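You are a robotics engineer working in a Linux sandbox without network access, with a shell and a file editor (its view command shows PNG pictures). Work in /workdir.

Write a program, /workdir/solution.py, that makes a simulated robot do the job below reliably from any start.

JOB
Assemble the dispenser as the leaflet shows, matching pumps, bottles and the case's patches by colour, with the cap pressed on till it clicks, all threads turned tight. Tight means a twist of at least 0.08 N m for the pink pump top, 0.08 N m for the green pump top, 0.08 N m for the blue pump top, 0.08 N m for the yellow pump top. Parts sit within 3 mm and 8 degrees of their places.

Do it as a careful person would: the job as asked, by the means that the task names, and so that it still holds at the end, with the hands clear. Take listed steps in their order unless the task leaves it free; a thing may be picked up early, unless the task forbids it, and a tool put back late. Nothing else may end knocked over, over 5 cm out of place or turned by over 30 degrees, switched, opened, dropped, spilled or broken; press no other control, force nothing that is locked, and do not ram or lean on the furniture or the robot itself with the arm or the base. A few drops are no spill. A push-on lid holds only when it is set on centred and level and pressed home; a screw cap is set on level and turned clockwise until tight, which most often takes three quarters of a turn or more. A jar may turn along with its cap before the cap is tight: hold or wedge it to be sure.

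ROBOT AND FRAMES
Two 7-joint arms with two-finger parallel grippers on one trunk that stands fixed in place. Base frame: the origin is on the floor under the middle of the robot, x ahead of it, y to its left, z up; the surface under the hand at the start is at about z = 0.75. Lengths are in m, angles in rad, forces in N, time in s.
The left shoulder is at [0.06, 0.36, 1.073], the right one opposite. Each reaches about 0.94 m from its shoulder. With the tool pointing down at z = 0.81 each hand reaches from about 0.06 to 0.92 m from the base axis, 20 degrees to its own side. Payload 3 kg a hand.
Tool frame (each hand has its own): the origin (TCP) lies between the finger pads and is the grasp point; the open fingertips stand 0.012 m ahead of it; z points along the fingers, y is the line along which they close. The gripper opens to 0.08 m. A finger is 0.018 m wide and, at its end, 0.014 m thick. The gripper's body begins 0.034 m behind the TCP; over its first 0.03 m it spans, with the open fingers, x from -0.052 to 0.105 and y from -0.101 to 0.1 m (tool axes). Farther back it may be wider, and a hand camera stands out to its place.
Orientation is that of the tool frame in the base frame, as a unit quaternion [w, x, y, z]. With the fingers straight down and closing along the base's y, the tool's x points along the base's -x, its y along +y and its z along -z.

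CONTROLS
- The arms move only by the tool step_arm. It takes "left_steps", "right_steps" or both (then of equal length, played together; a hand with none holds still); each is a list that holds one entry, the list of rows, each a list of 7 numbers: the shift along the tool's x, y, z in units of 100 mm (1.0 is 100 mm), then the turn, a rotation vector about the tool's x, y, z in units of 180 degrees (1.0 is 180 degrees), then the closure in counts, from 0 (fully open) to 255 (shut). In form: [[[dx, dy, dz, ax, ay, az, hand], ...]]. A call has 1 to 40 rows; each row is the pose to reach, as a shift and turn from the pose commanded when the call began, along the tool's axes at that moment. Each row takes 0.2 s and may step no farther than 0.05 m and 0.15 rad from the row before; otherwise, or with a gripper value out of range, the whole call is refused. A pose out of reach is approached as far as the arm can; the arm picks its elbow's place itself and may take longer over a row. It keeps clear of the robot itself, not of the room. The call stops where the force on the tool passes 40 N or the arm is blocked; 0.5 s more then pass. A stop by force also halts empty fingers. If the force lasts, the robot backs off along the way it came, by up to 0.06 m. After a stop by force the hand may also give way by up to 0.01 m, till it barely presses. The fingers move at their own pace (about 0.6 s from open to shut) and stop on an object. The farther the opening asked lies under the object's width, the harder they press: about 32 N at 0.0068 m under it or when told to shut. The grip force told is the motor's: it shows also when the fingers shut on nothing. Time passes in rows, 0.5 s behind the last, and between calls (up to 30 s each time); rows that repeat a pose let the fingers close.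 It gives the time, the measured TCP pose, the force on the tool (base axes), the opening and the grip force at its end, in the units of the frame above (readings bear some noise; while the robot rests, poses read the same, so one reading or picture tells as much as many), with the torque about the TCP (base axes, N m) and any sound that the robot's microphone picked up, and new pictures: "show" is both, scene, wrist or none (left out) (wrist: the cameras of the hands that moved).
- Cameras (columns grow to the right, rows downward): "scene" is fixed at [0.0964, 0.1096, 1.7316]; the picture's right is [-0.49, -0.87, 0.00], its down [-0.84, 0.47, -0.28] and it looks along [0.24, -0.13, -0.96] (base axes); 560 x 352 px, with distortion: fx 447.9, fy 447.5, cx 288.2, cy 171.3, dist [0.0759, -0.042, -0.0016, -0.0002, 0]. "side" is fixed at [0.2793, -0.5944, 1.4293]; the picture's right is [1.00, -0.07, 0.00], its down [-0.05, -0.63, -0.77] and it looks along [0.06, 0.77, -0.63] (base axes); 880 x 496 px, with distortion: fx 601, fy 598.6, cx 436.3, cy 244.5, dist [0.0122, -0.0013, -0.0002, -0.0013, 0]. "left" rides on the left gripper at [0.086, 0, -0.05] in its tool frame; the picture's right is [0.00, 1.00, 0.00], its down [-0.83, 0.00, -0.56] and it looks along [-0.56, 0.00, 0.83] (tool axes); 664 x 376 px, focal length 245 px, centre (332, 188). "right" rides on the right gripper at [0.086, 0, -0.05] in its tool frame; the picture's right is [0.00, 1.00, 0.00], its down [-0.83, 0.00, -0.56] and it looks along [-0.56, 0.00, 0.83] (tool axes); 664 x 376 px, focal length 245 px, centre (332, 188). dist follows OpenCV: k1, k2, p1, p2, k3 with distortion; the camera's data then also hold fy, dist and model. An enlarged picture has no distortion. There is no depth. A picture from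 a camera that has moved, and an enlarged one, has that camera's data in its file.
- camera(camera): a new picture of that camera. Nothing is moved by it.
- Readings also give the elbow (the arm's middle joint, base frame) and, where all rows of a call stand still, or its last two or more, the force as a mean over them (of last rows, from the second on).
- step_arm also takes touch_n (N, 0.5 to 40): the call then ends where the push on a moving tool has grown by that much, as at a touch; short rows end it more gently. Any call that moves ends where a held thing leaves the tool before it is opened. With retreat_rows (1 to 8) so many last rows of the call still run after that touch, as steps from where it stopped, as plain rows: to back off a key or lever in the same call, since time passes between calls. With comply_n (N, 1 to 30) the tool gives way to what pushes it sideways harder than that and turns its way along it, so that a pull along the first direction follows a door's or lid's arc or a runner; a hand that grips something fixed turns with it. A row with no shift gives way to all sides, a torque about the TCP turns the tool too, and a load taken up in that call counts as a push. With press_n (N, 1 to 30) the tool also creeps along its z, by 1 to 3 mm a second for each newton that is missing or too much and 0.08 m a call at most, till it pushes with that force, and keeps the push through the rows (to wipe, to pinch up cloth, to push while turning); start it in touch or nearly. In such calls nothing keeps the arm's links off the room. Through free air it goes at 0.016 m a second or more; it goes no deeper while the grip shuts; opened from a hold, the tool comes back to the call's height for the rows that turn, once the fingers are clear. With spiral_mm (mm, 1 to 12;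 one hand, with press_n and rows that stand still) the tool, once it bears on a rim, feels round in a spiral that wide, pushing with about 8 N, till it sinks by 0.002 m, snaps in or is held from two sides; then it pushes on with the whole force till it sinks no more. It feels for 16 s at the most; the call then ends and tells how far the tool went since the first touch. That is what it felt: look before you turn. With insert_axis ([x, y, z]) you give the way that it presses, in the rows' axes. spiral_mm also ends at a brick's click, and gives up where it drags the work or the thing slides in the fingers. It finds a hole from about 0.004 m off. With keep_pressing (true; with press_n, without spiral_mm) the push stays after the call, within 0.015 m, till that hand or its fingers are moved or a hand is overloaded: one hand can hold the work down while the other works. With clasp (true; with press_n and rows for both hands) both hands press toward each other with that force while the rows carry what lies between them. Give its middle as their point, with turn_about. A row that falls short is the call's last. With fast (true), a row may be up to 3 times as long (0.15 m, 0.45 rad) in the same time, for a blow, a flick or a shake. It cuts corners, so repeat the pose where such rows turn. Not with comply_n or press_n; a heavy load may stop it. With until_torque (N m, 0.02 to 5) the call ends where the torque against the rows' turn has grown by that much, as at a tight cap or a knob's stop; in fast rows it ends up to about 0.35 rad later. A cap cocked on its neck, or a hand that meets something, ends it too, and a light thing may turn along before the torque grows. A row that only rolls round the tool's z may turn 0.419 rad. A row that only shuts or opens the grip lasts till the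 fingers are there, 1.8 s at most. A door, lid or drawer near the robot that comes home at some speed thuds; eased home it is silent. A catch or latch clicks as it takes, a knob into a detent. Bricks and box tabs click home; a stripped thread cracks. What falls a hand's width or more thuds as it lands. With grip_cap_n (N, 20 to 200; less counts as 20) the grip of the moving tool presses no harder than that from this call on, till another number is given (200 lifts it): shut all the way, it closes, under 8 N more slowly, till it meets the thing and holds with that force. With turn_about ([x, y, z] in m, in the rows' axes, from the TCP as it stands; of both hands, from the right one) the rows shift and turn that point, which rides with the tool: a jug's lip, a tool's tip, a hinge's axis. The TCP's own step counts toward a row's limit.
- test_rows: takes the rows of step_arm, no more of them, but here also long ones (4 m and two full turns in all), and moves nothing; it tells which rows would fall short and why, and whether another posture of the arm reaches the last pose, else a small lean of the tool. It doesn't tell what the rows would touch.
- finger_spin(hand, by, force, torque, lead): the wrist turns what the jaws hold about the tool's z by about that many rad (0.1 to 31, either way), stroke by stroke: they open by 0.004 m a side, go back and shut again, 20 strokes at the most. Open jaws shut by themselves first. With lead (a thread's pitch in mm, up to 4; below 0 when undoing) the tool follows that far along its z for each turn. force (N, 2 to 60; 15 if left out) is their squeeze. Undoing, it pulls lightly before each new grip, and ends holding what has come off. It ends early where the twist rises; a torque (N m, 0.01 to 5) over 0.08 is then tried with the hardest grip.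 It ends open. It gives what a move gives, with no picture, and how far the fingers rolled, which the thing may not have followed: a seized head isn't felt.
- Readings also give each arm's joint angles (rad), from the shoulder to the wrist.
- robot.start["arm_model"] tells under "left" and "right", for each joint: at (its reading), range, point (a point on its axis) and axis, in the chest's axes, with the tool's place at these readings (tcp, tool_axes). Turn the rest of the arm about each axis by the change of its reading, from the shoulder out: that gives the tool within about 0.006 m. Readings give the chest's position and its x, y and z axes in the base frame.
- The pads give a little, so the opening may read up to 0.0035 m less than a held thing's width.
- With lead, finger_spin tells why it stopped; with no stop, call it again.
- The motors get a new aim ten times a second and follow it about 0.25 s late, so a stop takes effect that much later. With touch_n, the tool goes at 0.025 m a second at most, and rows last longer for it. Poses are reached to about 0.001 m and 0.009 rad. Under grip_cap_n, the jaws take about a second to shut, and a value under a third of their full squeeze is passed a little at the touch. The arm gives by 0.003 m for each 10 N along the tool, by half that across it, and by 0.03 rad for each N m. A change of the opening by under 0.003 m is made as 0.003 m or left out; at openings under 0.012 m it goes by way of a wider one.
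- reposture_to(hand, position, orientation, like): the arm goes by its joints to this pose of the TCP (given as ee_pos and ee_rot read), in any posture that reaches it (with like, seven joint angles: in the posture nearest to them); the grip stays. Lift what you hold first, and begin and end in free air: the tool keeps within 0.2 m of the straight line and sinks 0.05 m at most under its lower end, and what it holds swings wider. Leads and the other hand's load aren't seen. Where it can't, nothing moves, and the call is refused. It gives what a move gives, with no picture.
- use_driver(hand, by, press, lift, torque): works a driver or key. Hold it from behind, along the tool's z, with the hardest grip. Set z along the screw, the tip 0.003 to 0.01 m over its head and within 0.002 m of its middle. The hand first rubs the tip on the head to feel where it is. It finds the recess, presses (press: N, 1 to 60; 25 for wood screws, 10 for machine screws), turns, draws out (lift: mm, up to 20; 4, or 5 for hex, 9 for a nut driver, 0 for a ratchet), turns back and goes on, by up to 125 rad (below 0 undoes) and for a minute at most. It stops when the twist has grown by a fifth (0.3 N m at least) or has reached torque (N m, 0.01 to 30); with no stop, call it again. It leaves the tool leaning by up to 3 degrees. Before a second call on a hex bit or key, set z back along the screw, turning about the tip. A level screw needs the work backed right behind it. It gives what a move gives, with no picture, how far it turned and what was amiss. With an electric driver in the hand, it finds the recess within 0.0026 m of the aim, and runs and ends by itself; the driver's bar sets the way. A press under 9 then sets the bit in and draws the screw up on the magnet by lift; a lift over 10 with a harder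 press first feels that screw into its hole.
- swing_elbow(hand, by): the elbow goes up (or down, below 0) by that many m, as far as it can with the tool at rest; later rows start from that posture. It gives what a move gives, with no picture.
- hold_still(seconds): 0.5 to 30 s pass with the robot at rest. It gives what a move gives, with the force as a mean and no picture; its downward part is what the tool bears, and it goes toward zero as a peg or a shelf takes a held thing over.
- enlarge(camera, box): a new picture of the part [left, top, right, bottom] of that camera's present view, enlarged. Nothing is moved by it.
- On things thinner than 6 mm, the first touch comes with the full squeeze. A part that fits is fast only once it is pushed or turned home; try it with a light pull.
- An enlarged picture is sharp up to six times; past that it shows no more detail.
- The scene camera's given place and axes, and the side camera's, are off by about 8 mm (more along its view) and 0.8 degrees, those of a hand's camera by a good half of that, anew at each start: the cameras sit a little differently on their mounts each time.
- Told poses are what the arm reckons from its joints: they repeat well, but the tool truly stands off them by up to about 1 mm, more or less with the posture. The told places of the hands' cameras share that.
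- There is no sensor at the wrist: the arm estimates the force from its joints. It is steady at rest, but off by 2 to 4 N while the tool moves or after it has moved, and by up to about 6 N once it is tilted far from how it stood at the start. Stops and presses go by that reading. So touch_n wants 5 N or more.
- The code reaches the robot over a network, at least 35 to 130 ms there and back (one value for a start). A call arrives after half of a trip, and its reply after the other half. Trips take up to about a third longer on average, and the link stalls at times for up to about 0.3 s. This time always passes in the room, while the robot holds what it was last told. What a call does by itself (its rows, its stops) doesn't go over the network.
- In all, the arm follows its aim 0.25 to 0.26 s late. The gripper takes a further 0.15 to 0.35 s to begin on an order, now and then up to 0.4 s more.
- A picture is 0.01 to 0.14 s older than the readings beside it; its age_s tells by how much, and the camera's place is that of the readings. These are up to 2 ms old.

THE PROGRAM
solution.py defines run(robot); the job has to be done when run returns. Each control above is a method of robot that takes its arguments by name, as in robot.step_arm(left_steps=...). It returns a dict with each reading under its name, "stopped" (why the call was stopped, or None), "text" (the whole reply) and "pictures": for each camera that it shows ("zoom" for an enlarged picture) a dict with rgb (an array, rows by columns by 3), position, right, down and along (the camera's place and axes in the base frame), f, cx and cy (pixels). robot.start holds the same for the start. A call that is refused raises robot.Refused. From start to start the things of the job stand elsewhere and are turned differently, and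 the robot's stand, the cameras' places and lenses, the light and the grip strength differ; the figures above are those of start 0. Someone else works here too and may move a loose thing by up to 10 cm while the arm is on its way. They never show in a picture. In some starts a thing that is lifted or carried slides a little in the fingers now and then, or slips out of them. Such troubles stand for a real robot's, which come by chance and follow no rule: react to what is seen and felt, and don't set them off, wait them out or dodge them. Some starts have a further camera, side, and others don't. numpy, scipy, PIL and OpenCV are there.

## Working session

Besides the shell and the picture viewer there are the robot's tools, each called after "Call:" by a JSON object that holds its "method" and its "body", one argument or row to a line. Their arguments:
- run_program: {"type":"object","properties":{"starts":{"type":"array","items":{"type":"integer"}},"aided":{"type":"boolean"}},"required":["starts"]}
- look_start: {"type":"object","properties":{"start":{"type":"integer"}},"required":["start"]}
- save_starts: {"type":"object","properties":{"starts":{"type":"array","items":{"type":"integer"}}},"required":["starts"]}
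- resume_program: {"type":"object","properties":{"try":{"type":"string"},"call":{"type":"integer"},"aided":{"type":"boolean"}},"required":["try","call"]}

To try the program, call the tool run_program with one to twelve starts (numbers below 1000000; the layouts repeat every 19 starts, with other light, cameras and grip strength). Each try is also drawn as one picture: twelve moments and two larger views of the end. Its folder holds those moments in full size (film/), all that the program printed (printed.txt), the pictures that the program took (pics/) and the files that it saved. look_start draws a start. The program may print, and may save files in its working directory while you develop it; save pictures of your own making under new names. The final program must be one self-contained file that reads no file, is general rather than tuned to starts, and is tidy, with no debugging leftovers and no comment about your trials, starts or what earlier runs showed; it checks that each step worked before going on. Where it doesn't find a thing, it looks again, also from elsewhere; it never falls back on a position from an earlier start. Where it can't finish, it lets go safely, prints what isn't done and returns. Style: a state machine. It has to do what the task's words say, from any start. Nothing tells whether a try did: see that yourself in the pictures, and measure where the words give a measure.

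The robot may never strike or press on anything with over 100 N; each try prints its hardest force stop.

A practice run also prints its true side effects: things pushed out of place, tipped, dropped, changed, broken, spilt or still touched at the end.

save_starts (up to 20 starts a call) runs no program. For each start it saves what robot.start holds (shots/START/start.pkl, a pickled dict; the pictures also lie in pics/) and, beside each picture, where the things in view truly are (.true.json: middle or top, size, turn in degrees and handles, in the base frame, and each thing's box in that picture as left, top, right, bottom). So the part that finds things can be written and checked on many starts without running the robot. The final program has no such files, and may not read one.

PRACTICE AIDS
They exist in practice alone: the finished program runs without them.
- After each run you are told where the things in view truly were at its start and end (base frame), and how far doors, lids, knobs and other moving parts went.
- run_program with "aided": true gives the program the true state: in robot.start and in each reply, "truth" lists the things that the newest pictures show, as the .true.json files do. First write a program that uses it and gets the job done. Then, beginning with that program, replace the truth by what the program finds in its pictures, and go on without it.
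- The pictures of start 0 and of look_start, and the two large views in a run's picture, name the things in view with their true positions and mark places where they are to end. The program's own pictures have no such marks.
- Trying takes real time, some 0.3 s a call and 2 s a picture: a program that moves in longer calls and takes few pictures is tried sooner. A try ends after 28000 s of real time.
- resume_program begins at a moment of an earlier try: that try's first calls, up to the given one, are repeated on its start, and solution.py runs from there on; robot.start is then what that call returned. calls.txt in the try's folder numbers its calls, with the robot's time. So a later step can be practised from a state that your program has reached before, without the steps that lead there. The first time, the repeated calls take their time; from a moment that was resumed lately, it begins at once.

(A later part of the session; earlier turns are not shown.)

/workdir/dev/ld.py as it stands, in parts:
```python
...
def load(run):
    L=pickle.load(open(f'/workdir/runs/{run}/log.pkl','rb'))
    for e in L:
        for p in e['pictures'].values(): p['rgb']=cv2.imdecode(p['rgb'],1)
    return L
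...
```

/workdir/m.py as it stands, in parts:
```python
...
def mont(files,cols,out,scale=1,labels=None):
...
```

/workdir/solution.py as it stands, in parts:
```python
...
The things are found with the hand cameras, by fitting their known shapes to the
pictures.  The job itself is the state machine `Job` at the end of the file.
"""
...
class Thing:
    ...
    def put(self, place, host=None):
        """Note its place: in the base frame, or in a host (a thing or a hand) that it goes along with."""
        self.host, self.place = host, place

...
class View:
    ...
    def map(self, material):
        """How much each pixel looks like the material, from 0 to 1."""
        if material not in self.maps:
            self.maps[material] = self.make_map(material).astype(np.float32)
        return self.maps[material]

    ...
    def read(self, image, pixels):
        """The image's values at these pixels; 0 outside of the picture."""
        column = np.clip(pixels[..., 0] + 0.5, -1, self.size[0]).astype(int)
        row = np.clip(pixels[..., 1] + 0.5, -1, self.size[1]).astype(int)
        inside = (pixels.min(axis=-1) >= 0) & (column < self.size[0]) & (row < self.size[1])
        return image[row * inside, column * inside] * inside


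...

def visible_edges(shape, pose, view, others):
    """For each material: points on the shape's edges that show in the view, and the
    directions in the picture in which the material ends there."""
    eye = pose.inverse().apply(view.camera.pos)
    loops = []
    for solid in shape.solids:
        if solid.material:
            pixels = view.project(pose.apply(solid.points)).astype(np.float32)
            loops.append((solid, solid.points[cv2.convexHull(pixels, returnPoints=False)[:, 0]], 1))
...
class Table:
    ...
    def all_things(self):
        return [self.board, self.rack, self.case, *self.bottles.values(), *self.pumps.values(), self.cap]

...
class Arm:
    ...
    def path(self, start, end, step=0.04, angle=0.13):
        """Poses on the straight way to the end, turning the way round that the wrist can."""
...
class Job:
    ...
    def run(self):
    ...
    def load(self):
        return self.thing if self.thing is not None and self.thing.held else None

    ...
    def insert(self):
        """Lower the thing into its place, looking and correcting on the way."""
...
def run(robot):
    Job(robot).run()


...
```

Call:
{"method": "run_program", "body": {
  "starts": [0,1,7],
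  "aided": true
}}

```text
start 0: the program ran to its end; ended at 683 s after 379 calls; force stops 0; side effects: none; picture: runs/014_start0/film.png
truly, at the start (base frame, m): dispenser case middle [0.423, 0.054, 0.78], turned -96.0 degrees; pink travel bottle middle [0.406, 0.194, 0.806], turned -101.0 degrees; green travel bottle middle [0.426, 0.3, 0.806], turned -101.0 degrees; blue travel bottle middle [0.427, 0.125, 0.806], turned 100.0 degrees; yellow travel bottle middle [0.416, 0.247, 0.806], turned -101.0 degrees; pink pump top middle [0.379, -0.102, 0.819], turned -93.0 degrees; green pump top middle [0.374, -0.21, 0.819], turned -93.0 degrees; blue pump top middle [0.381, -0.048, 0.819], turned -93.0 degrees; yellow pump top middle [0.376, -0.156, 0.819], turned -93.0 degrees; dispenser cap middle [0.32, 0.217, 0.796], turned -120.0 degrees; hand soap pump middle [0.776, -0.136, 0.937], slid to -0.0 (shut 0.0, open 0.013); dispenser leaflet middle [0.596, 0.068, 0.883], turned -88.0 degrees; hand soap bottle collar middle [0.784, -0.143, 0.836], turned -132.0 degrees; pump rack middle [0.378, -0.129, 0.794], turned -93.0 degrees; crumpled tissue middle [0.672, 0.369, 0.757], its own corners [[0.605, 0.382, 0.76], [0.658, 0.305, 0.758], [0.738, 0.349, 0.756], [0.703, 0.436, 0.755]], 74% lying open; pointed cap middle [0.777, -0.015, 0.841], turned -90.0 degrees
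truly, at the end (base frame, m): dispenser case middle [0.425, 0.055, 0.78], turned -98.0 degrees; pink travel bottle middle [0.414, 0.07, 0.797], turned 172.0 degrees; green travel bottle middle [0.411, 0.044, 0.797], turned -98.0 degrees; blue travel bottle middle [0.437, 0.041, 0.797], turned 82.0 degrees; yellow travel bottle middle [0.44, 0.066, 0.797], turned -97.0 degrees; pink pump top middle [0.414, 0.069, 0.813], turned -26.0 degrees; green pump top middle [0.411, 0.044, 0.813], turned 77.0 degrees; blue pump top middle [0.437, 0.04, 0.813], turned 82.0 degrees; yellow pump top middle [0.44, 0.066, 0.813], turned 79.0 degrees; dispenser cap middle [0.425, 0.055, 0.835], turned 82.0 degrees; dispenser leaflet middle [0.596, 0.068, 0.883], turned -88.0 degrees; pump rack middle [0.378, -0.129, 0.794], turned -93.0 degrees; bottle board middle [0.372, 0.228, 0.763], turned -103.0 degrees; right desk drawer middle [0.44, 0.047, 0.649], slid to 0.0 (shut 0.0, open 0.35); pointed cap middle [0.777, -0.015, 0.841], turned -90.0 degrees; hand soap pump middle [0.776, -0.136, 0.937], slid to -0.0 (shut 0.0, open 0.013)
truly, parts that move: hand soap pump slides from 0 (shut) to 13 (open) mm: -0 at the start, -0 to -0 on the way, -0 at the end; right desk drawer slides from 0 (shut) to 350 (open) mm: 0 at the start, 0 to 0 on the way, 0 at the end
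[0.6 0.3 0. ] [0.0, -0.1, 0.8]
    load q 0.73 in hand [-14.1  -1.   52.1] [0.4243 0.0549 0.8138] y-6 t1.7 ERR [-0.1 -1.3 -0.7] yaw 1 tilt 0
    measure case q 0.39 moved [ 1.1 -0.5  0. ] [0.426  0.0564 0.75  ] y-8 t0.0 ERR [-0.   0.4  0. ] yaw -1 tilt 0
Setback (move the cap to the case): the case is not where it was
[344 t=634 r=1086] recover: move the cap to the case
[345 t=638 r=1094] survey: move the cap to the case
     board [0.3724 0.2279 0.75  ] y-13 t0.0 ERR [ 0.4 -0.1  0. ] yaw 0 tilt 0
     rack [ 0.3791 -0.1304  0.75  ] y-3 t0.0 ERR [ 1.1 -1.4  0. ] yaw 0 tilt 0
     case [0.426  0.0558 0.75  ] y-7 t0.0 ERR [ 0.  -0.2  0. ] yaw -0 tilt 0
     yellow bottle [0.4402 0.0668 0.752 ] y-7 t0.0 ERR [-0.8 -0.2 -0.5] yaw -0 tilt 0
     blue bottle [0.4371 0.0416 0.752 ] y-7 t0.0 ERR [ 0.1  0.6 -0.5] yaw -0 tilt 0
     pink bottle [0.415  0.0699 0.752 ] y-7 t0.0 ERR [ 1.  -0.1 -0.5] yaw -0 tilt 0
     green bottle [0.4119 0.0447 0.752 ] y-7 t0.0 ERR [-0.1  0.7 -0.5] yaw -0 tilt 0
     cap [0.3448 0.371  1.1069] y5 t12.4 ERR [-0.4 -1.6  0.6] yaw -0 tilt 11
[360 t=655 r=1143] decide: move the cap to the case
[361 t=655 r=1148] carry: move the cap to the case
    goal [0.426  0.0558 0.8   ] yaw -188 lean 13 w 0.0578
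    load q 0.83 in hand [-11.7  -0.2  52.6] [0.3454 0.3734 1.1271] y5 t10.9 ERR [ 0.1 -0.  -0.1] yaw -0 tilt 11
[365 t=665 r=1163] insert: move the cap to the case
    load q 0.78 in hand [-11.6  -0.3  52.6] [0.4275 0.057  0.8703] y-97 t0.1 ERR [ 0.4  1.  -0.2] yaw 0 tilt 0
    measure case q 0.43 moved [2.  0.1 0. ] [0.428  0.0558 0.75  ] y-8 t0.0 ERR [ 2.  -0.2  0. ] yaw -1 tilt 0
    settle miss [-0.   0.3 -0.9]
    feel False left [ 0.1 -0.4  1. ] [0.1, -1.2, 0.8]
    load q 0.76 in hand [-10.   -0.4  53. ] [0.4295 0.0548 0.815 ] y-98 t1.1 ERR [ 0.8  0.8 -0.5] yaw 0 tilt 0
    measure case q 0.56 moved [-1.9  0.1  0. ] [0.4261 0.0559 0.75  ] y-7 t0.0 ERR [ 0.1 -0.1  0. ] yaw -0 tilt 0
    settle miss [ 0.1 -0.  -0.1]
    feel True left [ 0.6 -0.4  5.3] [-0.1, -1.1, 2.0]
[374 t=676 r=1188] press: move the cap to the case
      HEARD snap call 375
    feel True left [-0.2 -0.4 14.8] [0.7, -1.0, 1.6]
[375 t=678 r=1194] release: move the cap to the case
[377 t=682 r=1199] check: move the cap to the case
    measure cap q 0.80 moved [-1.1 -0.9 -1.9] [0.425  0.0549 0.7981] y-97 t1.1 ERR [-0.6  0.2 -2.4] yaw 1 tilt 0
[378 t=682 r=1200] decide: move the cap to the case
[378 t=682 r=1200] finish: move the cap to the case
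The dispenser is assembled.

start 1: the program ran to its end; ended at 871 s after 604 calls; force stops 0; side effects: none; picture: runs/014_start1/film.png
truly, at the start (base frame, m): dispenser case middle [0.464, -0.026, 0.78], turned -87.0 degrees; pink travel bottle middle [0.512, 0.146, 0.806], turned 127.0 degrees; green travel bottle middle [0.472, 0.368, 0.762], turned 2.0 degrees; blue travel bottle middle [0.509, 0.076, 0.806], turned -152.0 degrees; yellow travel bottle middle [0.48, 0.207, 0.806], turned -90.0 degrees; pink pump top middle [0.489, -0.173, 0.819], turned -92.0 degrees; green pump top middle [0.486, -0.281, 0.819], turned -92.0 degrees; blue pump top middle [0.491, -0.119, 0.819], turned -92.0 degrees; yellow pump top middle [0.488, -0.227, 0.819], turned -92.0 degrees; dispenser cap middle [0.367, 0.214, 0.796], turned 76.0 degrees; hand soap pump middle [0.826, -0.186, 0.937], slid to -0.0 (shut 0.0, open 0.013); dispenser leaflet middle [0.659, -0.109, 0.883], turned -90.0 degrees; bottle board middle [0.44, 0.18, 0.763], turned -90.0 degrees; pump rack middle [0.489, -0.2, 0.794], turned -92.0 degrees; hand soap bottle middle [0.834, -0.193, 0.828], turned -132.0 degrees; round cap middle [0.833, -0.1, 0.829], turned -82.0 degrees
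truly, at the end (base frame, m): dispenser case middle [0.448, -0.029, 0.78], turned -89.0 degrees; pink travel bottle middle [0.435, -0.016, 0.797], turned 91.0 degrees; green travel bottle middle [0.435, -0.042, 0.797], turned -89.0 degrees; blue travel bottle middle [0.461, -0.042, 0.797], turned -179.0 degrees; yellow travel bottle middle [0.461, -0.016, 0.797], turned -179.0 degrees; pink pump top middle [0.435, -0.016, 0.813], turned -169.0 degrees; green pump top middle [0.435, -0.042, 0.813], turned 79.0 degrees; blue pump top middle [0.462, -0.042, 0.813], turned 89.0 degrees; yellow pump top middle [0.461, -0.016, 0.813], turned -3.0 degrees; dispenser cap middle [0.448, -0.029, 0.835], turned 91.0 degrees; dispenser leaflet middle [0.659, -0.109, 0.883], turned -90.0 degrees; pump rack middle [0.489, -0.2, 0.794], turned -92.0 degrees; bottle board middle [0.44, 0.18, 0.763], turned -91.0 degrees; right desk drawer middle [0.49, -0.003, 0.649], slid to 0.0 (shut 0.0, open 0.35); hand soap pump middle [0.826, -0.186, 0.937], slid to -0.0 (shut 0.0, open 0.013); pointed cap middle [0.826, -0.065, 0.841], turned -90.0 degrees
truly, parts that move: hand soap pump slides from 0 (shut) to 13 (open) mm: -0 at the start, -0 to -0 on the way, -0 at the end; right desk drawer slides from 0 (shut) to 350 (open) mm: 0 at the start, 0 to 0 on the way, 0 at the end; left desk drawer slides from 0 (shut) to 350 (open) mm: 0 at the start, 0 to 0 on the way, 0 at the end
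1.  -1.  -0.5] yaw -0 tilt 0
     blue bottle [ 0.4602 -0.0414  0.752 ] y1 t0.0 ERR [ 0.2  0.6 -0.5] yaw -0 tilt 0
     pink bottle [ 0.4346 -0.0163  0.752 ] y1 t0.0 ERR [ 0.6 -0.3 -0.5] yaw -0 tilt 0
     green bottle [ 0.4348 -0.0417  0.752 ] y1 t0.0 ERR [ 0.8  0.3 -0.5] yaw -0 tilt 0
     cap [0.4133 0.3331 1.1031] y6 t0.2 ERR [-0.6 -3.8 -1.4] yaw 1 tilt 2
[578 t=840 r=1526] decide: move the cap to the case
[579 t=840 r=1527] carry: move the cap to the case
    goal [ 0.4474 -0.0288  0.8   ] yaw -0 lean 2 w 0.0575
    load q 0.85 in hand [-1.8 -0.5 56.1] [0.4136 0.3363 1.1226] y5 t2.1 ERR [-0.5 -2.  -2. ] yaw 0 tilt 1
[583 t=848 r=1535] insert: move the cap to the case
    load q 0.79 in hand [-0.7  0.6 54.7] [ 0.4457 -0.0283  0.8711] y90 t1.0 ERR [ 0.1  0.4 -0.4] yaw 0 tilt 1
    measure case q 0.63 moved [-0.3 -0.7  0. ] [ 0.4471 -0.0296  0.75  ] y0 t0.0 ERR [ 0.1 -0.6  0. ] yaw -1 tilt 0
    settle miss [-0.2  0.1  0.3]
    feel False left [0.5 0.2 0.2] [-0.7, -0.9, 1.1]
    load q 0.80 in hand [-1.1  0.6 54.3] [ 0.448  -0.0293  0.8145] y90 t0.6 ERR [ 0.7 -0.1 -0. ] yaw 0 tilt 0
    measure case q 0.57 moved [-0.   0.9  0. ] [ 0.4471 -0.0287  0.75  ] y1 t0.0 ERR [0.1 0.3 0. ] yaw -0 tilt 0
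    settle miss [0.2 0.4 0.7]
    feel True left [-0.4 -0.4 14.7] [0.8, -0.3, 2.6]
    feel True left [-0.5 -0.3 14.4] [1.1, -0.8, 1.0]
    load q 0.72 in hand [-2.9  1.6 54.5] [ 0.4493 -0.0267  0.8139] y90 t1.2 ERR [1.9 0.7 0.4] yaw 0 tilt 1
    measure case q 0.52 moved [0.7 0.1 0. ] [ 0.4478 -0.0286  0.75  ] y1 t0.0 ERR [0.8 0.4 0. ] yaw -0 tilt 0
    settle miss [-0.1 -0.2 -0.1]
    feel True left [-0.1  0.1 15. ] [-0.6, -0.6, 2.3]
    feel True left [-0.2 -0.4 14.8] [0.2, -0.5, 1.9]
    load q 0.81 in hand [-1.   0.6 54.4] [ 0.4456 -0.0307  0.8141] y91 t1.6 ERR [0.1 0.2 0.6] yaw 0 tilt 2
    measure case q 0.54 moved [ 0.  -0.7  0. ] [ 0.4479 -0.0292  0.75  ] y1 t0.0 ERR [-0.1 -0.2  0. ] yaw -0 tilt 0
    settle miss [ 0.1  0.4 -0.5]
    feel True left [-0.4 -0.   5.8] [0.4, -1.3, 2.3]
[599 t=864 r=1563] press: move the cap to the case
      HEARD snap call 600
    feel True left [ 0.3 -0.8 14.7] [-0.4, -1.2, 3.0]
[600 t=867 r=1567] release: move the cap to the case
[602 t=870 r=1570] check: move the cap to the case
    measure cap q 0.73 moved [ 0.3 -0.1  0.6] [ 0.4482 -0.0293  0.8006] y91 t0.2 ERR [ 0.1 -0.3  0.1] yaw -0 tilt 0
[603 t=870 r=1572] decide: move the cap to the case
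[603 t=870 r=1572] finish: move the cap to the case
The dispenser is assembled.

start 7: the program ran to its end; ended at 728 s after 431 calls; force stops 0; side effects: none; picture: runs/014_start7/film.png
truly, at the start (base frame, m): dispenser case middle [0.398, -0.018, 0.78], turned -97.0 degrees; pink travel bottle middle [0.385, 0.138, 0.806], turned -83.0 degrees; green travel bottle middle [0.373, 0.246, 0.806], turned -83.0 degrees; blue travel bottle middle [0.392, 0.085, 0.806], turned -83.0 degrees; yellow travel bottle middle [0.415, 0.206, 0.806], turned -28.0 degrees; pink pump top middle [0.358, -0.161, 0.819], turned -99.0 degrees; green pump top middle [0.342, -0.268, 0.819], turned -99.0 degrees; blue pump top middle [0.367, -0.107, 0.819], turned -99.0 degrees; yellow pump top middle [0.35, -0.214, 0.819], turned -99.0 degrees; dispenser cap middle [0.248, 0.134, 0.793], turned -31.0 degrees; hand soap pump middle [0.726, -0.186, 0.937], slid to -0.0 (shut 0.0, open 0.013); crumpled tissue middle [0.622, 0.319, 0.757], its own corners [[0.555, 0.332, 0.76], [0.608, 0.255, 0.758], [0.688, 0.299, 0.756], [0.653, 0.386, 0.755]], 74% lying open; dispenser leaflet middle [0.555, 0.017, 0.883], turned -91.0 degrees; pump rack middle [0.355, -0.188, 0.794], turned -99.0 degrees; bottle board middle [0.343, 0.161, 0.763], turned -83.0 degrees; hand soap bottle collar middle [0.734, -0.193, 0.836], turned -132.0 degrees
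truly, at the end (base frame, m): dispenser case middle [0.401, -0.017, 0.78], turned -95.0 degrees; pink travel bottle middle [0.389, -0.002, 0.797], turned -95.0 degrees; green travel bottle middle [0.387, -0.028, 0.797], turned -95.0 degrees; blue travel bottle middle [0.413, -0.03, 0.797], turned -95.0 degrees; yellow travel bottle middle [0.415, -0.005, 0.797], turned -5.0 degrees; pink pump top middle [0.39, -0.002, 0.813], turned 80.0 degrees; green pump top middle [0.388, -0.028, 0.813], turned 97.0 degrees; blue pump top middle [0.414, -0.03, 0.813], turned 79.0 degrees; yellow pump top middle [0.416, -0.005, 0.813], turned 86.0 degrees; dispenser cap middle [0.401, -0.017, 0.835], turned 175.0 degrees; dispenser leaflet middle [0.555, 0.017, 0.883], turned -91.0 degrees; pump rack middle [0.355, -0.188, 0.794], turned -99.0 degrees; bottle board middle [0.342, 0.16, 0.763], turned -84.0 degrees; right desk drawer middle [0.39, -0.003, 0.649], slid to 0.0 (shut 0.0, open 0.35); hand soap pump middle [0.726, -0.186, 0.937], slid to -0.0 (shut 0.0, open 0.013); hand soap bottle collar middle [0.734, -0.193, 0.836], turned -132.0 degrees
truly, parts that move: hand soap pump slides from 0 (shut) to 13 (open) mm: -0 at the start, -0 to -0 on the way, -0 at the end; sprayer button slides from 0 (shut) to 4 (open) mm: -0 at the start, -0 to -0 on the way, -0 at the end; right desk drawer slides from 0 (shut) to 350 (open) mm: 0 at the start, 0 to 0 on the way, 0 at the end

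    load q 0.85 in hand [-12.3   0.6  52.6] [ 0.3987 -0.0172  0.8704] y-5 t0.9 ERR [ 1.3 -1.8 -4.1] yaw -1 tilt 1
    measure case q 0.40 moved [-0.5 -0.   0. ] [ 0.3975 -0.0161  0.75  ] y-6 t0.0 ERR [-1.5  0.9  0. ] yaw 0 tilt 0
Setback (move the cap to the case): the case is not where it was
[398 t=683 r=1195] recover: move the cap to the case
[399 t=686 r=1202] survey: move the cap to the case
     board [0.3422 0.1598 0.75  ] y6 t0.0 ERR [ 0.2 -0.2  0. ] yaw 0 tilt 0
     rack [ 0.3548 -0.1882  0.75  ] y-9 t0.0 ERR [-0.2 -0.2  0. ] yaw 0 tilt 0
     case [ 0.3977 -0.0165  0.75  ] y-5 t0.0 ERR [-1.3  0.5  0. ] yaw 1 tilt 0
     yellow bottle [ 0.4115 -0.005   0.752 ] y-5 t0.0 ERR [-1.5  1.  -0.5] yaw 1 tilt 0
     blue bottle [ 0.4091 -0.0303  0.752 ] y-5 t0.0 ERR [-0.9  0.7 -0.5] yaw 1 tilt 0
     pink bottle [ 0.3862 -0.0027  0.752 ] y-5 t0.0 ERR [-0.8  0.3 -0.5] yaw 1 tilt 0
     green bottle [ 0.3838 -0.0279  0.752 ] y-5 t0.0 ERR [-0.2  1.1 -0.5] yaw 1 tilt 0
     cap [0.3163 0.3058 1.1075] y3 t10.8 ERR [ 1.  -2.8 -3.6] yaw -1 tilt 11
[411 t=699 r=1235] decide: move the cap to the case
[412 t=699 r=1237] carry: move the cap to the case
    goal [ 0.3977 -0.0165  0.8   ] yaw -184 lean 12 w 0.0576
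    load q 0.80 in hand [-11.4   0.4  53.2] [0.316  0.3062 1.127 ] y4 t10.0 ERR [ 0.7 -1.8 -4. ] yaw -0 tilt 11
[416 t=708 r=1250] insert: move the cap to the case
    load q 0.81 in hand [-12.6   0.9  52.5] [ 0.3954 -0.0168  0.8703] y-95 t1.1 ERR [-3.  -0.8 -3.2] yaw -0 tilt 1
    measure case q 0.54 moved [ 3.  -0.7  0. ] [ 0.4006 -0.0171  0.75  ] y-6 t0.0 ERR [ 1.6 -0.1  0. ] yaw -0 tilt 0
    settle miss [-0.4 -0.2 -0.1]
    feel False left [0.5 0.3 0.6] [-1.2, -1.2, -1.2]
    load q 0.82 in hand [-10.2  -0.7  52.2] [ 0.4041 -0.0157  0.8153] y-96 t1.3 ERR [-0.5  0.9 -3.2] yaw -0 tilt 1
    measure case q 0.50 moved [-0.   0.3  0. ] [ 0.4006 -0.0169  0.75  ] y-6 t0.0 ERR [0.6 0.1 0. ] yaw 0 tilt 0
    settle miss [-0.1 -0.4 -0.4]
    feel True left [0.3 0.3 2.6] [-0.3, -0.7, 0.9]
[426 t=720 r=1279] press: move the cap to the case
      HEARD snap call 427
    feel True left [ 0.2 -0.8 14.9] [1.1, -0.8, 0.0]
[427 t=723 r=1286] release: move the cap to the case
[429 t=726 r=1291] check: move the cap to the case
    measure cap q 0.80 moved [ 1.7  0.8 -2.2] [ 0.4023 -0.0161  0.7978] y-95 t2.2 ERR [ 0.   1.  -2.7] yaw -0 tilt 0
[430 t=726 r=1292] decide: move the cap to the case
[430 t=726 r=1292] finish: move the cap to the case
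The dispenser is assembled.
```

```bash
cd /workdir
head -150 runs/014_start0/printed.txt | cut -c1-170
```

```text
[0 t=0 r=0] prepare: look over the table
[2 t=5 r=5] survey: look over the table
    measure board q 0.60 moved [-4.   4.9  0. ] [0.373  0.2305 0.75  ] y-11 t0.0 ERR [2.  2.5 0. ] yaw 0 tilt 0
    measure board q 0.25 moved [0.3 0.4 0. ] [0.1607 0.536  0.75  ] y0 t0.0 ERR [-210.3  308.     0. ] yaw 11 tilt 0
    measure board q 0.21 moved [ 0.7 16.2  0. ] [ 0.362 -0.119  0.75 ] y-41 t0.0 ERR [  -9. -347.    0.] yaw -30 tilt 0
     board [0.3722 0.2285 0.75  ] y-11 t0.0 ERR [1.2 0.5 0. ] yaw -0 tilt 0
     rack [ 0.3788 -0.1304  0.75  ] y-3 t0.0 ERR [ 0.8 -1.4  0. ] yaw 0 tilt 0
     case [0.4238 0.0538 0.75  ] y-6 t0.0 ERR [ 0.8 -0.2  0. ] yaw -0 tilt 0
     yellow bottle [0.4158 0.2468 0.762 ] y-10 t0.0 ERR [-0.2 -0.2  0.5] yaw 1 tilt 0
     blue bottle [0.4268 0.1245 0.762 ] y9 t0.0 ERR [-0.2 -0.5  0.5] yaw -1 tilt 0
     pink bottle [0.4059 0.1938 0.762 ] y79 t0.0 ERR [-0.1 -0.2  0.5] yaw -0 tilt 0
     green bottle [0.4264 0.2998 0.762 ] y-12 t0.0 ERR [ 0.4 -0.2  0.5] yaw -1 tilt 0
     yellow pump [ 0.3771 -0.1559  0.8399] y3 t1.6 ERR [ 1.4 -0.4  2.4] yaw 6 tilt 0
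     blue pump [ 0.3819 -0.0481  0.8395] y-3 t1.2 ERR [ 1.1 -0.4  2. ] yaw 0 tilt 0
     pink pump [ 0.3797 -0.1024  0.838 ] y-3 t0.0 ERR [ 0.7 -0.4  0.5] yaw 0 tilt 0
     green pump [ 0.3749 -0.2106  0.838 ] y3 t0.0 ERR [ 0.9 -0.6  0.5] yaw 6 tilt 0
     cap [0.3205 0.2169 0.762 ] y60 t0.0 ERR [ 0.5 -0.1  0.5] yaw 0 tilt 0
[24 t=27 r=147] decide: look over the table
[25 t=27 r=168] approach: move the blue bottle
    grasp [0.     0.     0.0925] yaw 9 lean 0 w 0.014
    measure blue bottle q 0.99 moved [-0.   0.7  0. ] [0.4268 0.1252 0.762 ] y9 t0.0 ERR [-0.2  0.2  0.5] yaw -1 tilt 0
    measure blue bottle q 0.96 moved [ 0.1 -0.1  0. ] [0.4269 0.1251 0.762 ] y9 t0.0 ERR [-0.1  0.1  0.5] yaw -1 tilt 0
[30 t=65 r=177] grip: move the blue bottle
    feel False left [ 0.9  0.3 -0. ] [0.5, -0.7, 1.1]
[33 t=69 r=181] carry: move the blue bottle
    goal [0.396  0.1413 0.762 ] yaw -11 lean 0 w 0.0142
    load q 0.95 in hand [ 1.  -0.4 92.6] [0.4269 0.1254 0.7918] y9 t0.1 ERR [-0.2  0.3  0.3] yaw -1 tilt 0
[36 t=72 r=188] insert: move the blue bottle
    load q 0.94 in hand [ 1.1 -0.6 92.7] [0.3955 0.1407 0.807 ] y-11 t0.4 ERR [-0.5  0.   0.5] yaw -1 tilt 0
    measure board q 0.81 moved [-0.4  0.3  0. ] [0.3718 0.2288 0.75  ] y-11 t0.0 ERR [0.8 0.8 0. ] yaw -0 tilt 0
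    settle miss [ 0.4  0.1 -0.2]
    feel False left [-0.2  0.2 -0.7] [0.5, 0.0, 0.2]
    load q 0.96 in hand [ 1.2 -0.4 92.7] [0.3955 0.1418 0.7795] y-11 t0.1 ERR [0.5 0.9 0. ] yaw -1 tilt 0
    measure board q 0.80 moved [0.1 0.1 0. ] [0.3718 0.2289 0.75  ] y-11 t0.0 ERR [0.8 0.9 0. ] yaw -0 tilt 0
    settle miss [0.1 0.2 0.8]
    feel True left [ 0.2 -0.5  4.5] [-0.2, 0.5, 1.3]
[42 t=79 r=201] release: move the blue bottle
[44 t=82 r=204] check: move the blue bottle
    measure blue bottle q 0.97 moved [-0.6 -0.1  0. ] [0.3951 0.1417 0.762 ] y-11 t0.0 ERR [0.1 0.7 0.5] yaw 0 tilt 0
[45 t=82 r=205] decide: move the blue bottle
[46 t=82 r=206] approach: move the yellow pump
    grasp [0.     0.     0.0142] yaw 33 lean 2 w 0.019
    measure yellow pump q 0.89 moved [ 0.2  0.9 -1.9] [ 0.3773 -0.1551  0.838 ] y3 t0.0 ERR [1.3 0.9 0.5] yaw 6 tilt 0
    measure yellow pump q 0.85 moved [-0.7 -0.3  1.2] [ 0.3766 -0.1553  0.8392] y3 t0.2 ERR [0.6 0.7 1.7] yaw 6 tilt 0
[51 t=89 r=214] grip: move the yellow pump
    feel False left [ 0.6 -0.3 -0. ] [-0.6, -1.2, 0.8]
[54 t=93 r=218] carry: move the yellow pump
    goal [0.4158 0.2468 0.844 ] yaw 21 lean 0 w 0.0188
    load q 0.78 in hand [-0.3  0.1 14.2] [ 0.377  -0.1557  0.9197] y3 t0.2 ERR [1.  0.2 1.2] yaw 6 tilt 0
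[58 t=100 r=231] insert: move the yellow pump
    load q 0.89 in hand [-0.4 -0.  14.4] [0.4163 0.2463 0.9278] y-9 t0.0 ERR [0.4 0.3 0.3] yaw 6 tilt 1
    measure yellow bottle q 0.86 moved [0.4 0.7 0. ] [0.4161 0.2475 0.762 ] y-12 t0.0 ERR [0.1 0.5 0.5] yaw -1 tilt 0
    settle miss [-0.1 -0.   0.2]
    feel False left [0.1 0.1 0.7] [-0.6, -0.7, 0.8]
    load q 0.93 in hand [-0.3  0.  14.5] [0.416  0.2475 0.8741] y-12 t1.1 ERR [-0.4  0.4  0.6] yaw 5 tilt 1
    measure yellow bottle q 0.89 moved [-0.1 -0.1  0. ] [0.416  0.2473 0.762 ] y-11 t0.0 ERR [0.  0.3 0.5] yaw 0 tilt 0
    settle miss [0.1 0.3 0.1]
    feel True left [ 0.5 -0.   4.9] [1.4, 0.0, 1.8]
[64 t=108 r=245] release: move the yellow pump
[66 t=112 r=248] check: move the yellow pump
    measure yellow bottle q 0.92 moved [1.  0.6 0. ] [0.417  0.2479 0.762 ] y-11 t0.0 ERR [0.  0.9 0.5] yaw -0 tilt 0
[67 t=112 r=249] decide: move the yellow pump
[67 t=112 r=249] screw: screw the yellow pump tight
[67 t=112 r=249] approach: screw the yellow pump tight
    grasp [0.    0.    0.096] yaw 64 lean 0 w 0.019
    measure yellow bottle q 0.79 moved [0.1 0.5 0. ] [0.4172 0.2484 0.762 ] y-10 t0.0 ERR [0.2 1.4 0.5] yaw 1 tilt 0
    measure yellow bottle q 0.78 moved [0. 0. 0.] [0.4172 0.2485 0.762 ] y-9 t0.0 ERR [0.2 1.5 0.5] yaw 2 tilt 0
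    feel False left [ 0.1  0.1 -0.2] [1.4, 0.4, 0.8]
    spin the twist at the wrist rose to the torque asked for 9.564 5 [0.4159 0.2472 0.8554]
[75 t=161 r=313] decide: screw the yellow pump tight
[76 t=161 r=314] approach: move the yellow bottle to the case
    grasp [0.     0.     0.0922] yaw 6 lean 0 w 0.019
    measure yellow bottle q 0.81 moved [-0.1 -0.8  0. ] [0.4171 0.2477 0.762 ] y-14 t0.0 ERR [1.1 0.7 0.5] yaw -0 tilt 0
    measure yellow bottle q 0.78 moved [-1.3  1.3  0.2] [0.4158 0.249  0.7622] y-7 t1.1 ERR [0.5 1.5 0.7] yaw 7 tilt 0
[81 t=168 r=322] grip: move the yellow bottle to the case
    feel False left [0.9 0.3 0.1] [0.8, -0.8, 0.6]
[84 t=173 r=326] carry: move the yellow bottle to the case
    goal [0.4378 0.065  0.752 ] yaw 9 lean 0 w 0.0188
    load q 0.63 in hand [ 0.1  1.3 92. ] [0.4159 0.2498 0.7882] y2 t1.2 ERR [0.4 2.  0.6] yaw 16 tilt 0
[87 t=177 r=332] insert: move the yellow bottle to the case
    load q 0.77 in hand [ 0.8 -1.2 92. ] [0.4371 0.0621 0.8695] y-21 t1.5 ERR [0.3 0.3 0.9] yaw 1 tilt 1
    measure case q 0.76 moved [-0.1  0.7  0. ] [0.4237 0.0545 0.75  ] y-6 t0.0 ERR [0.7 0.5 0. ] yaw -0 tilt 0
    settle miss [-0.3  0.1  0.1]
    feel False left [-0.6  0.1  0.2] [0.2, -1.2, 1.1]
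    load q 0.67 in hand [-2.4  1.3 91.9] [0.4396 0.0686 0.8146] y8 t2.2 ERR [1.7 2.1 1.1] yaw 16 tilt 1
    measure case q 0.73 moved [ 0.1 -0.   0. ] [0.4238 0.0545 0.75  ] y-6 t0.0 ERR [0.8 0.5 0. ] yaw -0 tilt 0
    settle miss [-0.1 -0.2 -0.2]
    feel True left [-0.  -0.  58.4] [1.9, -0.5, 1.3]
    feel True left [ 0.3 -0.1 58.3] [1.1, -0.5, 1.9]
    load q 0.69 in hand [ 2.6  0.3 91.9] [0.4322 0.0648 0.8135] y-10 t3.3 ERR [0.7 1.3 0.9] yaw 12 tilt 2
    measure case q 0.75 moved [-0.2 -0.4  0. ] [0.4236 0.0541 0.75  ] y-7 t0.0 ERR [0.6 0.1 0. ] yaw -1 tilt 0
    settle miss [ 0.1 -0.3  0.5]
    feel True left [-0.  -0.5 62.5] [-0.1, -0.5, 0.6]
    feel True left [ 0.5 -0.9 62.2] [-0.2, -0.1, 1.3]
    load q 0.67 in hand [ 1.5 -1.2 92. ] [0.4389 0.0649 0.8135] y-16 t1.3 ERR [0.2 0.5 1. ] yaw 3 tilt 2
    measure case q 0.77 moved [0.4 0.2 0. ] [0.4239 0.0543 0.75  ] y-7 t0.0 ERR [-0.1  0.3  0. ] yaw 0 tilt 0
    settle miss [ 0.  -0.4  0.4]
    feel True left [0.3 0.4 5.5] [0.8, -0.2, 2.5]
[109 t=204 r=374] release: move the yellow bottle to the case
[111 t=207 r=378] check: move the yellow bottle to the case
    measure yellow bottle q 0.89 moved [-0.8  0.   0.9] [0.4373 0.0654 0.7529] y-7 t2.2 ERR [-1.1 -0.1  0.4] yaw 2 tilt 0
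[112 t=207 r=379] decide: move the yellow bottle to the case
[113 t=207 r=380] approach: move the blue pump
    grasp [0.     0.     0.0142] yaw 27 lean 1 w 0.019
    measure blue pump q 0.90 moved [-0.7  0.1  0.6] [ 0.3812 -0.048   0.8401] y-3 t0.4 ERR [ 0.3 -0.   2.6] yaw 0 tilt 0
    measure blue pump q 0.87 moved [ 0.   0.1 -0.3] [ 0.3812 -0.048   0.8398] y-3 t0.4 ERR [0.3 0.1 2.3] yaw 0 tilt 0
[118 t=212 r=386] grip: move the blue pump
    feel False left [ 0.6  0.2 -0.5] [0.3, -1.4, 1.8]
[121 t=217 r=390] carry: move the blue pump
    goal [0.3951 0.1417 0.844 ] yaw 20 lean 0 w 0.0188
    load q 0.79 in hand [ 0.2  0.1 14.4] [ 0.3808 -0.0483  0.9197] y-3 t0.3 ERR [-0.1 -0.3  1.2] yaw 0 tilt 0
[125 t=222 r=400] insert: move the blue pump
    load q 0.85 in hand [-0.2  0.1 14.7] [0.3953 0.1415 0.9289] y-10 t0.4 ERR [0.3 0.4 1.4] yaw 0 tilt 0
    measure blue bottle q 0.95 moved [-0.2 -0.3  0. ] [0.3949 0.1414 0.762 ] y-13 t0.0 ERR [-0.1  0.4  0.5] yaw -2 tilt 0
    settle miss [-0.6  0.  -0.3]
    feel False left [ 0.1 -0.1  0.3] [0.3, -0.3, 1.0]
    load q 0.95 in hand [-0.2  0.1 14.8] [0.3952 0.142  0.8743] y-12 t1.0 ERR [-0.1 -0.1  0.8] yaw 0 tilt 0
    measure blue bottle q 0.95 moved [0.3 0.3 0. ] [0.3951 0.1416 0.762 ] y-12 t0.0 ERR [0.1 0.6 0.5] yaw -1 tilt 0
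    settle miss [0.4 0.2 0.4]
    feel True left [ 0.5 -0.6  5.2] [0.8, 0.5, 1.1]
[135 t=235 r=422] release: move the blue pump
[137 t=239 r=426] check: move the blue pump
    measure blue bottle q 0.97 moved [-1.5 -0.4  0.4] [0.3937 0.1412 0.7624] y-11 t1.0 ERR [-0.6  0.6  0.8] yaw 0 tilt 0
[138 t=239 r=427] decide: move the blue pump
[138 t=239 r=427] screw: screw the blue pump tight
[138 t=239 r=427] approach: screw the blue pump tight
    grasp [0.    0.    0.096] yaw 64 lean 1 w 0.019
    measure blue bottle q 0.92 moved [ 0.6 -1.2  0.5] [0.3942 0.14   0.7629] y-11 t1.2 ERR [-0.4 -0.2  1.4] yaw -0 tilt 0
    measure blue bottle q 0.92 moved [-0.3 -0.7  0.3] [0.3939 0.1392 0.7632] y-12 t1.5 ERR [-0.6 -0.7  1.7] yaw -1 tilt 0
    feel False left [ 0.2 -0.4  0.4] [0.7, -0.7, 2.3]
    spin the twist at the wrist rose to the torque asked for 9.564 5 [0.3942 0.1414 0.8575]
[146 t=286 r=494] decide: screw the blue pump tight
[147 t=286 r=495] approach: move the blue bottle to the case
    grasp [-0.0013 -0.0048  0.0922] yaw 63 lean 2 w 0.019
    measure blue bottle q 0.90 moved [-0.1 -0.8  0.4] [0.3938 0.1384 0.7637] y-12 t1.8 ERR [-0.6 -1.3  2.1] yaw -1 tilt 0
    measure blue bottle q 0.87 moved [-0.1 -0.  -0.3] [0.3937 0.1384 0.7634] y-12 t1.9 ERR [-0.7 -1.3  1.8] yaw -1 tilt 0
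[152 t=295 r=504] grip: move the blue bottle to the case
    feel False left [ 0.3 -0.  -0.4] [0.8, -1.5, 0.4]
[155 t=300 r=508] carry: move the blue bottle to the case
    goal [0.4351 0.0402 0.752 ] yaw 68 lean 0 w 0.0188
    load q 0.88 in hand [-6.8  0.4 91.9] [0.3942 0.1396 0.7881] y-12 t1.0 ERR [-0.3  0.1  0.6] yaw -1 tilt 0
[159 t=304 r=518] insert: move the blue bottle to the case
    load q 0.93 in hand [-7.5  0.5 92.1] [0.4348 0.0406 0.8698] y-7 t0.5 ERR [-0.2  0.2  0.3] yaw -1 tilt 1
    measure case q 0.81 moved [0.6 1.2 0. ] [0.4246 0.0555 0.75  ] y-8 t0.0 ERR [-0.4  0.5  0. ] yaw 1 tilt 0
    settle miss [ 0.3 -0.   0.9]
    feel False left [-0.2 -0.2 -0.5] [1.1, 0.4, 1.7]
    load q 0.92 in hand [-7.   0.4 92.2] [0.4356 0.0403 0.8135] y-9 t0.6 ERR [0.6 0.7 1. ] yaw -2 tilt 1
    measure case q 0.79 moved [0.2 0.5 0. ] [0.4248 0.056  0.75  ] y-8 t0.0 ERR [-0.2  1.   0. ] yaw 1 tilt 0
    settle miss [ 0.1 -0.2 -0.5]
    feel True left [0.6 0.2 5.9] [0.6, -0.4, 2.0]
```

View /workdir/runs/014_start1/film.png

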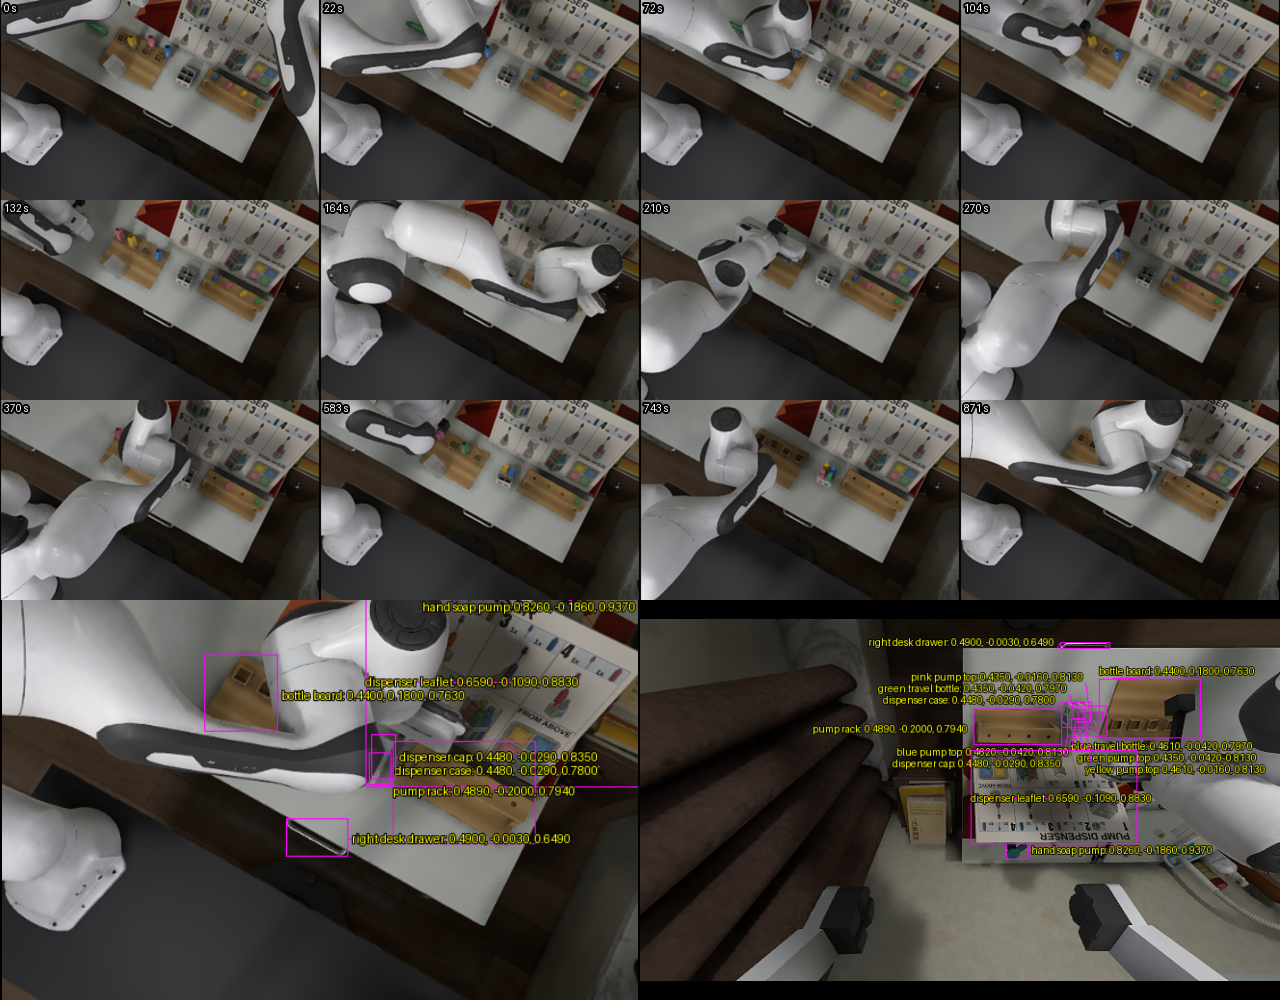

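```bash
cd /workdir; cat > dev/replay.py <<'E'
"""python: R=Replay('014_start0'); R.run(until=110) -> R.fits (call, shape, guess, views, spread, others, result)"""
import sys,pickle,cv2,numpy as np,copy,io,contextlib
sys.path.insert(0,'/workdir'); from m import mont
class Stop(BaseException): pass
def entries(run):
    out=[]
    with open(f'/workdir/runs/{run}/log.pkl','rb') as f:
        while True:
            try: out.append(pickle.load(f))
            except Exception: return out
def decode(e):
    e=dict(e); e['pictures']={k:dict(v,rgb=cv2.imdecode(v['rgb'],1)) for k,v in e['pictures'].items()}; return e
class Robot:
    replay=True
    class Refused(Exception): pass
    def __init__(s,run,until): s.L=entries(run); s.start=decode(s.L[0][2]); s.n=0; s.until=until
    def __getattr__(s,name):
        if name.startswith('__'): raise AttributeError(name)
        def call(**kw):
            s.n+=1
            if s.n>s.until or s.n>=len(s.L): raise Stop()
            n,k,e=s.L[s.n]
            if {n,name}!={'camera','enlarge'} and n!=name: print('DIVERGED at',s.n,n,name,file=sys.stderr); raise Stop()
            if isinstance(e,str): raise s.Refused(e)
            e=decode(e)
            if e['pictures']: p=list(e['pictures'].values())[0]; e['pictures']={k:p for k in('left','right','zoom')}
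            return e
        return call
def replay(run,until=10**6,src=None,quiet=True,hook=None):
    import types
    mod=types.ModuleType('sol'); sys.modules['sol']=mod; G=mod.__dict__
    exec(compile(open(src or f'/workdir/runs/{run}/solution.py').read(),'solution.py','exec'),G)
    fits=[]; rb=Robot(run,until)
    def h(shape,guess,views,spread,others,r,pivot=None,axes=None):
        if len(views)<=3:
            rec=G['_D']['rec']; oth=[]
            for o in others: t=G['Thing'](o.name,o.shape); t.put(o.pose); oth.append(t)
            name=[t.name for t in G['_D']['job'].table.all_things() if t.shape is shape]
            fits.append(dict(call=rb.n,name=name[0] if name else '?',shape=shape,guess=guess,views=list(views),spread=spread,others=oth,pose=r[0],q=r[1],truth=dict(rec.truth),pivot=pivot,axes=axes))
    G['_D']['hook']=hook or h
    init=G['Job'].__init__
    def i2(job,r): init(job,r); G['_D']['job']=job
    G['Job'].__init__=i2
    with contextlib.redirect_stdout(io.StringIO() if quiet else sys.stdout):
        try: G['run'](rb)
        except Stop: pass
    return G,fits
def draw(G,view,items,others=(),crop=380,gain=1.4):
    im=np.clip(view.rgb[...,::-1]*gain,0,255).astype(np.uint8)
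    P=[px for shape,pose in items for m,pts,px,n in G['visible_edges'](shape,pose,view,others)]
    P=np.vstack(P) if P else np.array([[332.,188]])
    c=(P.min(0)+P.max(0))/2; h=(P.max(0)-P.min(0)).max()/2*1.15+6; k=crop/2/h; o=c-h
    im=cv2.warpAffine(im,np.array([[k,0,-o[0]*k],[0,k,-o[1]*k]]),(crop,crop),flags=cv2.INTER_CUBIC)
    for p in ((P-o)*k).round().astype(int): cv2.circle(im,tuple(map(int,p)),1,(0,0,255),-1)
    return im
def sheet(G,fits,out='/workdir/v1.png',cols=4,crop=380):
    mont([draw(G,f['views'][-1],[(f['shape'],f['pose'])],f['others'],crop) for f in fits],cols,out,1,['%d %s q%.2f'%(f['call'],f['name'],f['q']) for f in fits])
E
cat > t1.py <<'E'
import sys; sys.path.insert(0,'dev'); from replay import *
G,F=replay('014_start0')
S=[f for f in F if f['name']=='yellow bottle' and 72<f['call']<108][::1]
S=[f for i,f in enumerate(S) if i+1==len(S) or S[i+1]['call']!=f['call']][:8]
S+=[f for f in F if f['name'] in('case','cap') and f['call']>335][:8]
sheet(G,S)
E
time python3 t1.py; grep -h "Setback" runs/014*/printed.txt
```

```text
Setback (move the cap to the case): the case is not where it was
Setback (move the cap to the case): the case is not where it was
Setback (move the cap to the case): the case is not where it was
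Setback (move the green bottle): the green bottle touched something on its way down
Setback (move the blue bottle): the hand touched something on its way down
Setback (move the cap to the case): the cap does not go into its place
Setback (move the cap to the case): the case is not where it was
Setback (move the cap to the case): the case is not where it was
Setback (move the cap to the case): the case is not where it wasTraceback (most recent call last):
  File "/workdir/t1.py", line 2, in <module>
    G,F=replay('014_start0')
        ~~~~~~^^^^^^^^^^^^^^
  File "/workdir/dev/replay.py", line 33, in replay
    fits=[]; rb=Robot(run,until)
                ~~~~~^^^^^^^^^^^
  File "/workdir/dev/replay.py", line 16, in __init__
    def __init__(s,run,until): s.L=entries(run); s.start=decode(s.L[0][2]); s.n=0; s.until=until
                                   ~~~~~~~^^^^^
  File "/workdir/dev/replay.py", line 7, in entries
    with open(f'/workdir/runs/{run}/log.pkl','rb') as f:
         ~~~~^^^^^^^^^^^^^^^^^^^^^^^^^^^^^^^^^^^^^
FileNotFoundError: [Errno 2] No such file or directory: '/workdir/runs/014_start0/log.pkl'

real	0m0.638s
user	0m0.618s
sys	0m0.060s
```

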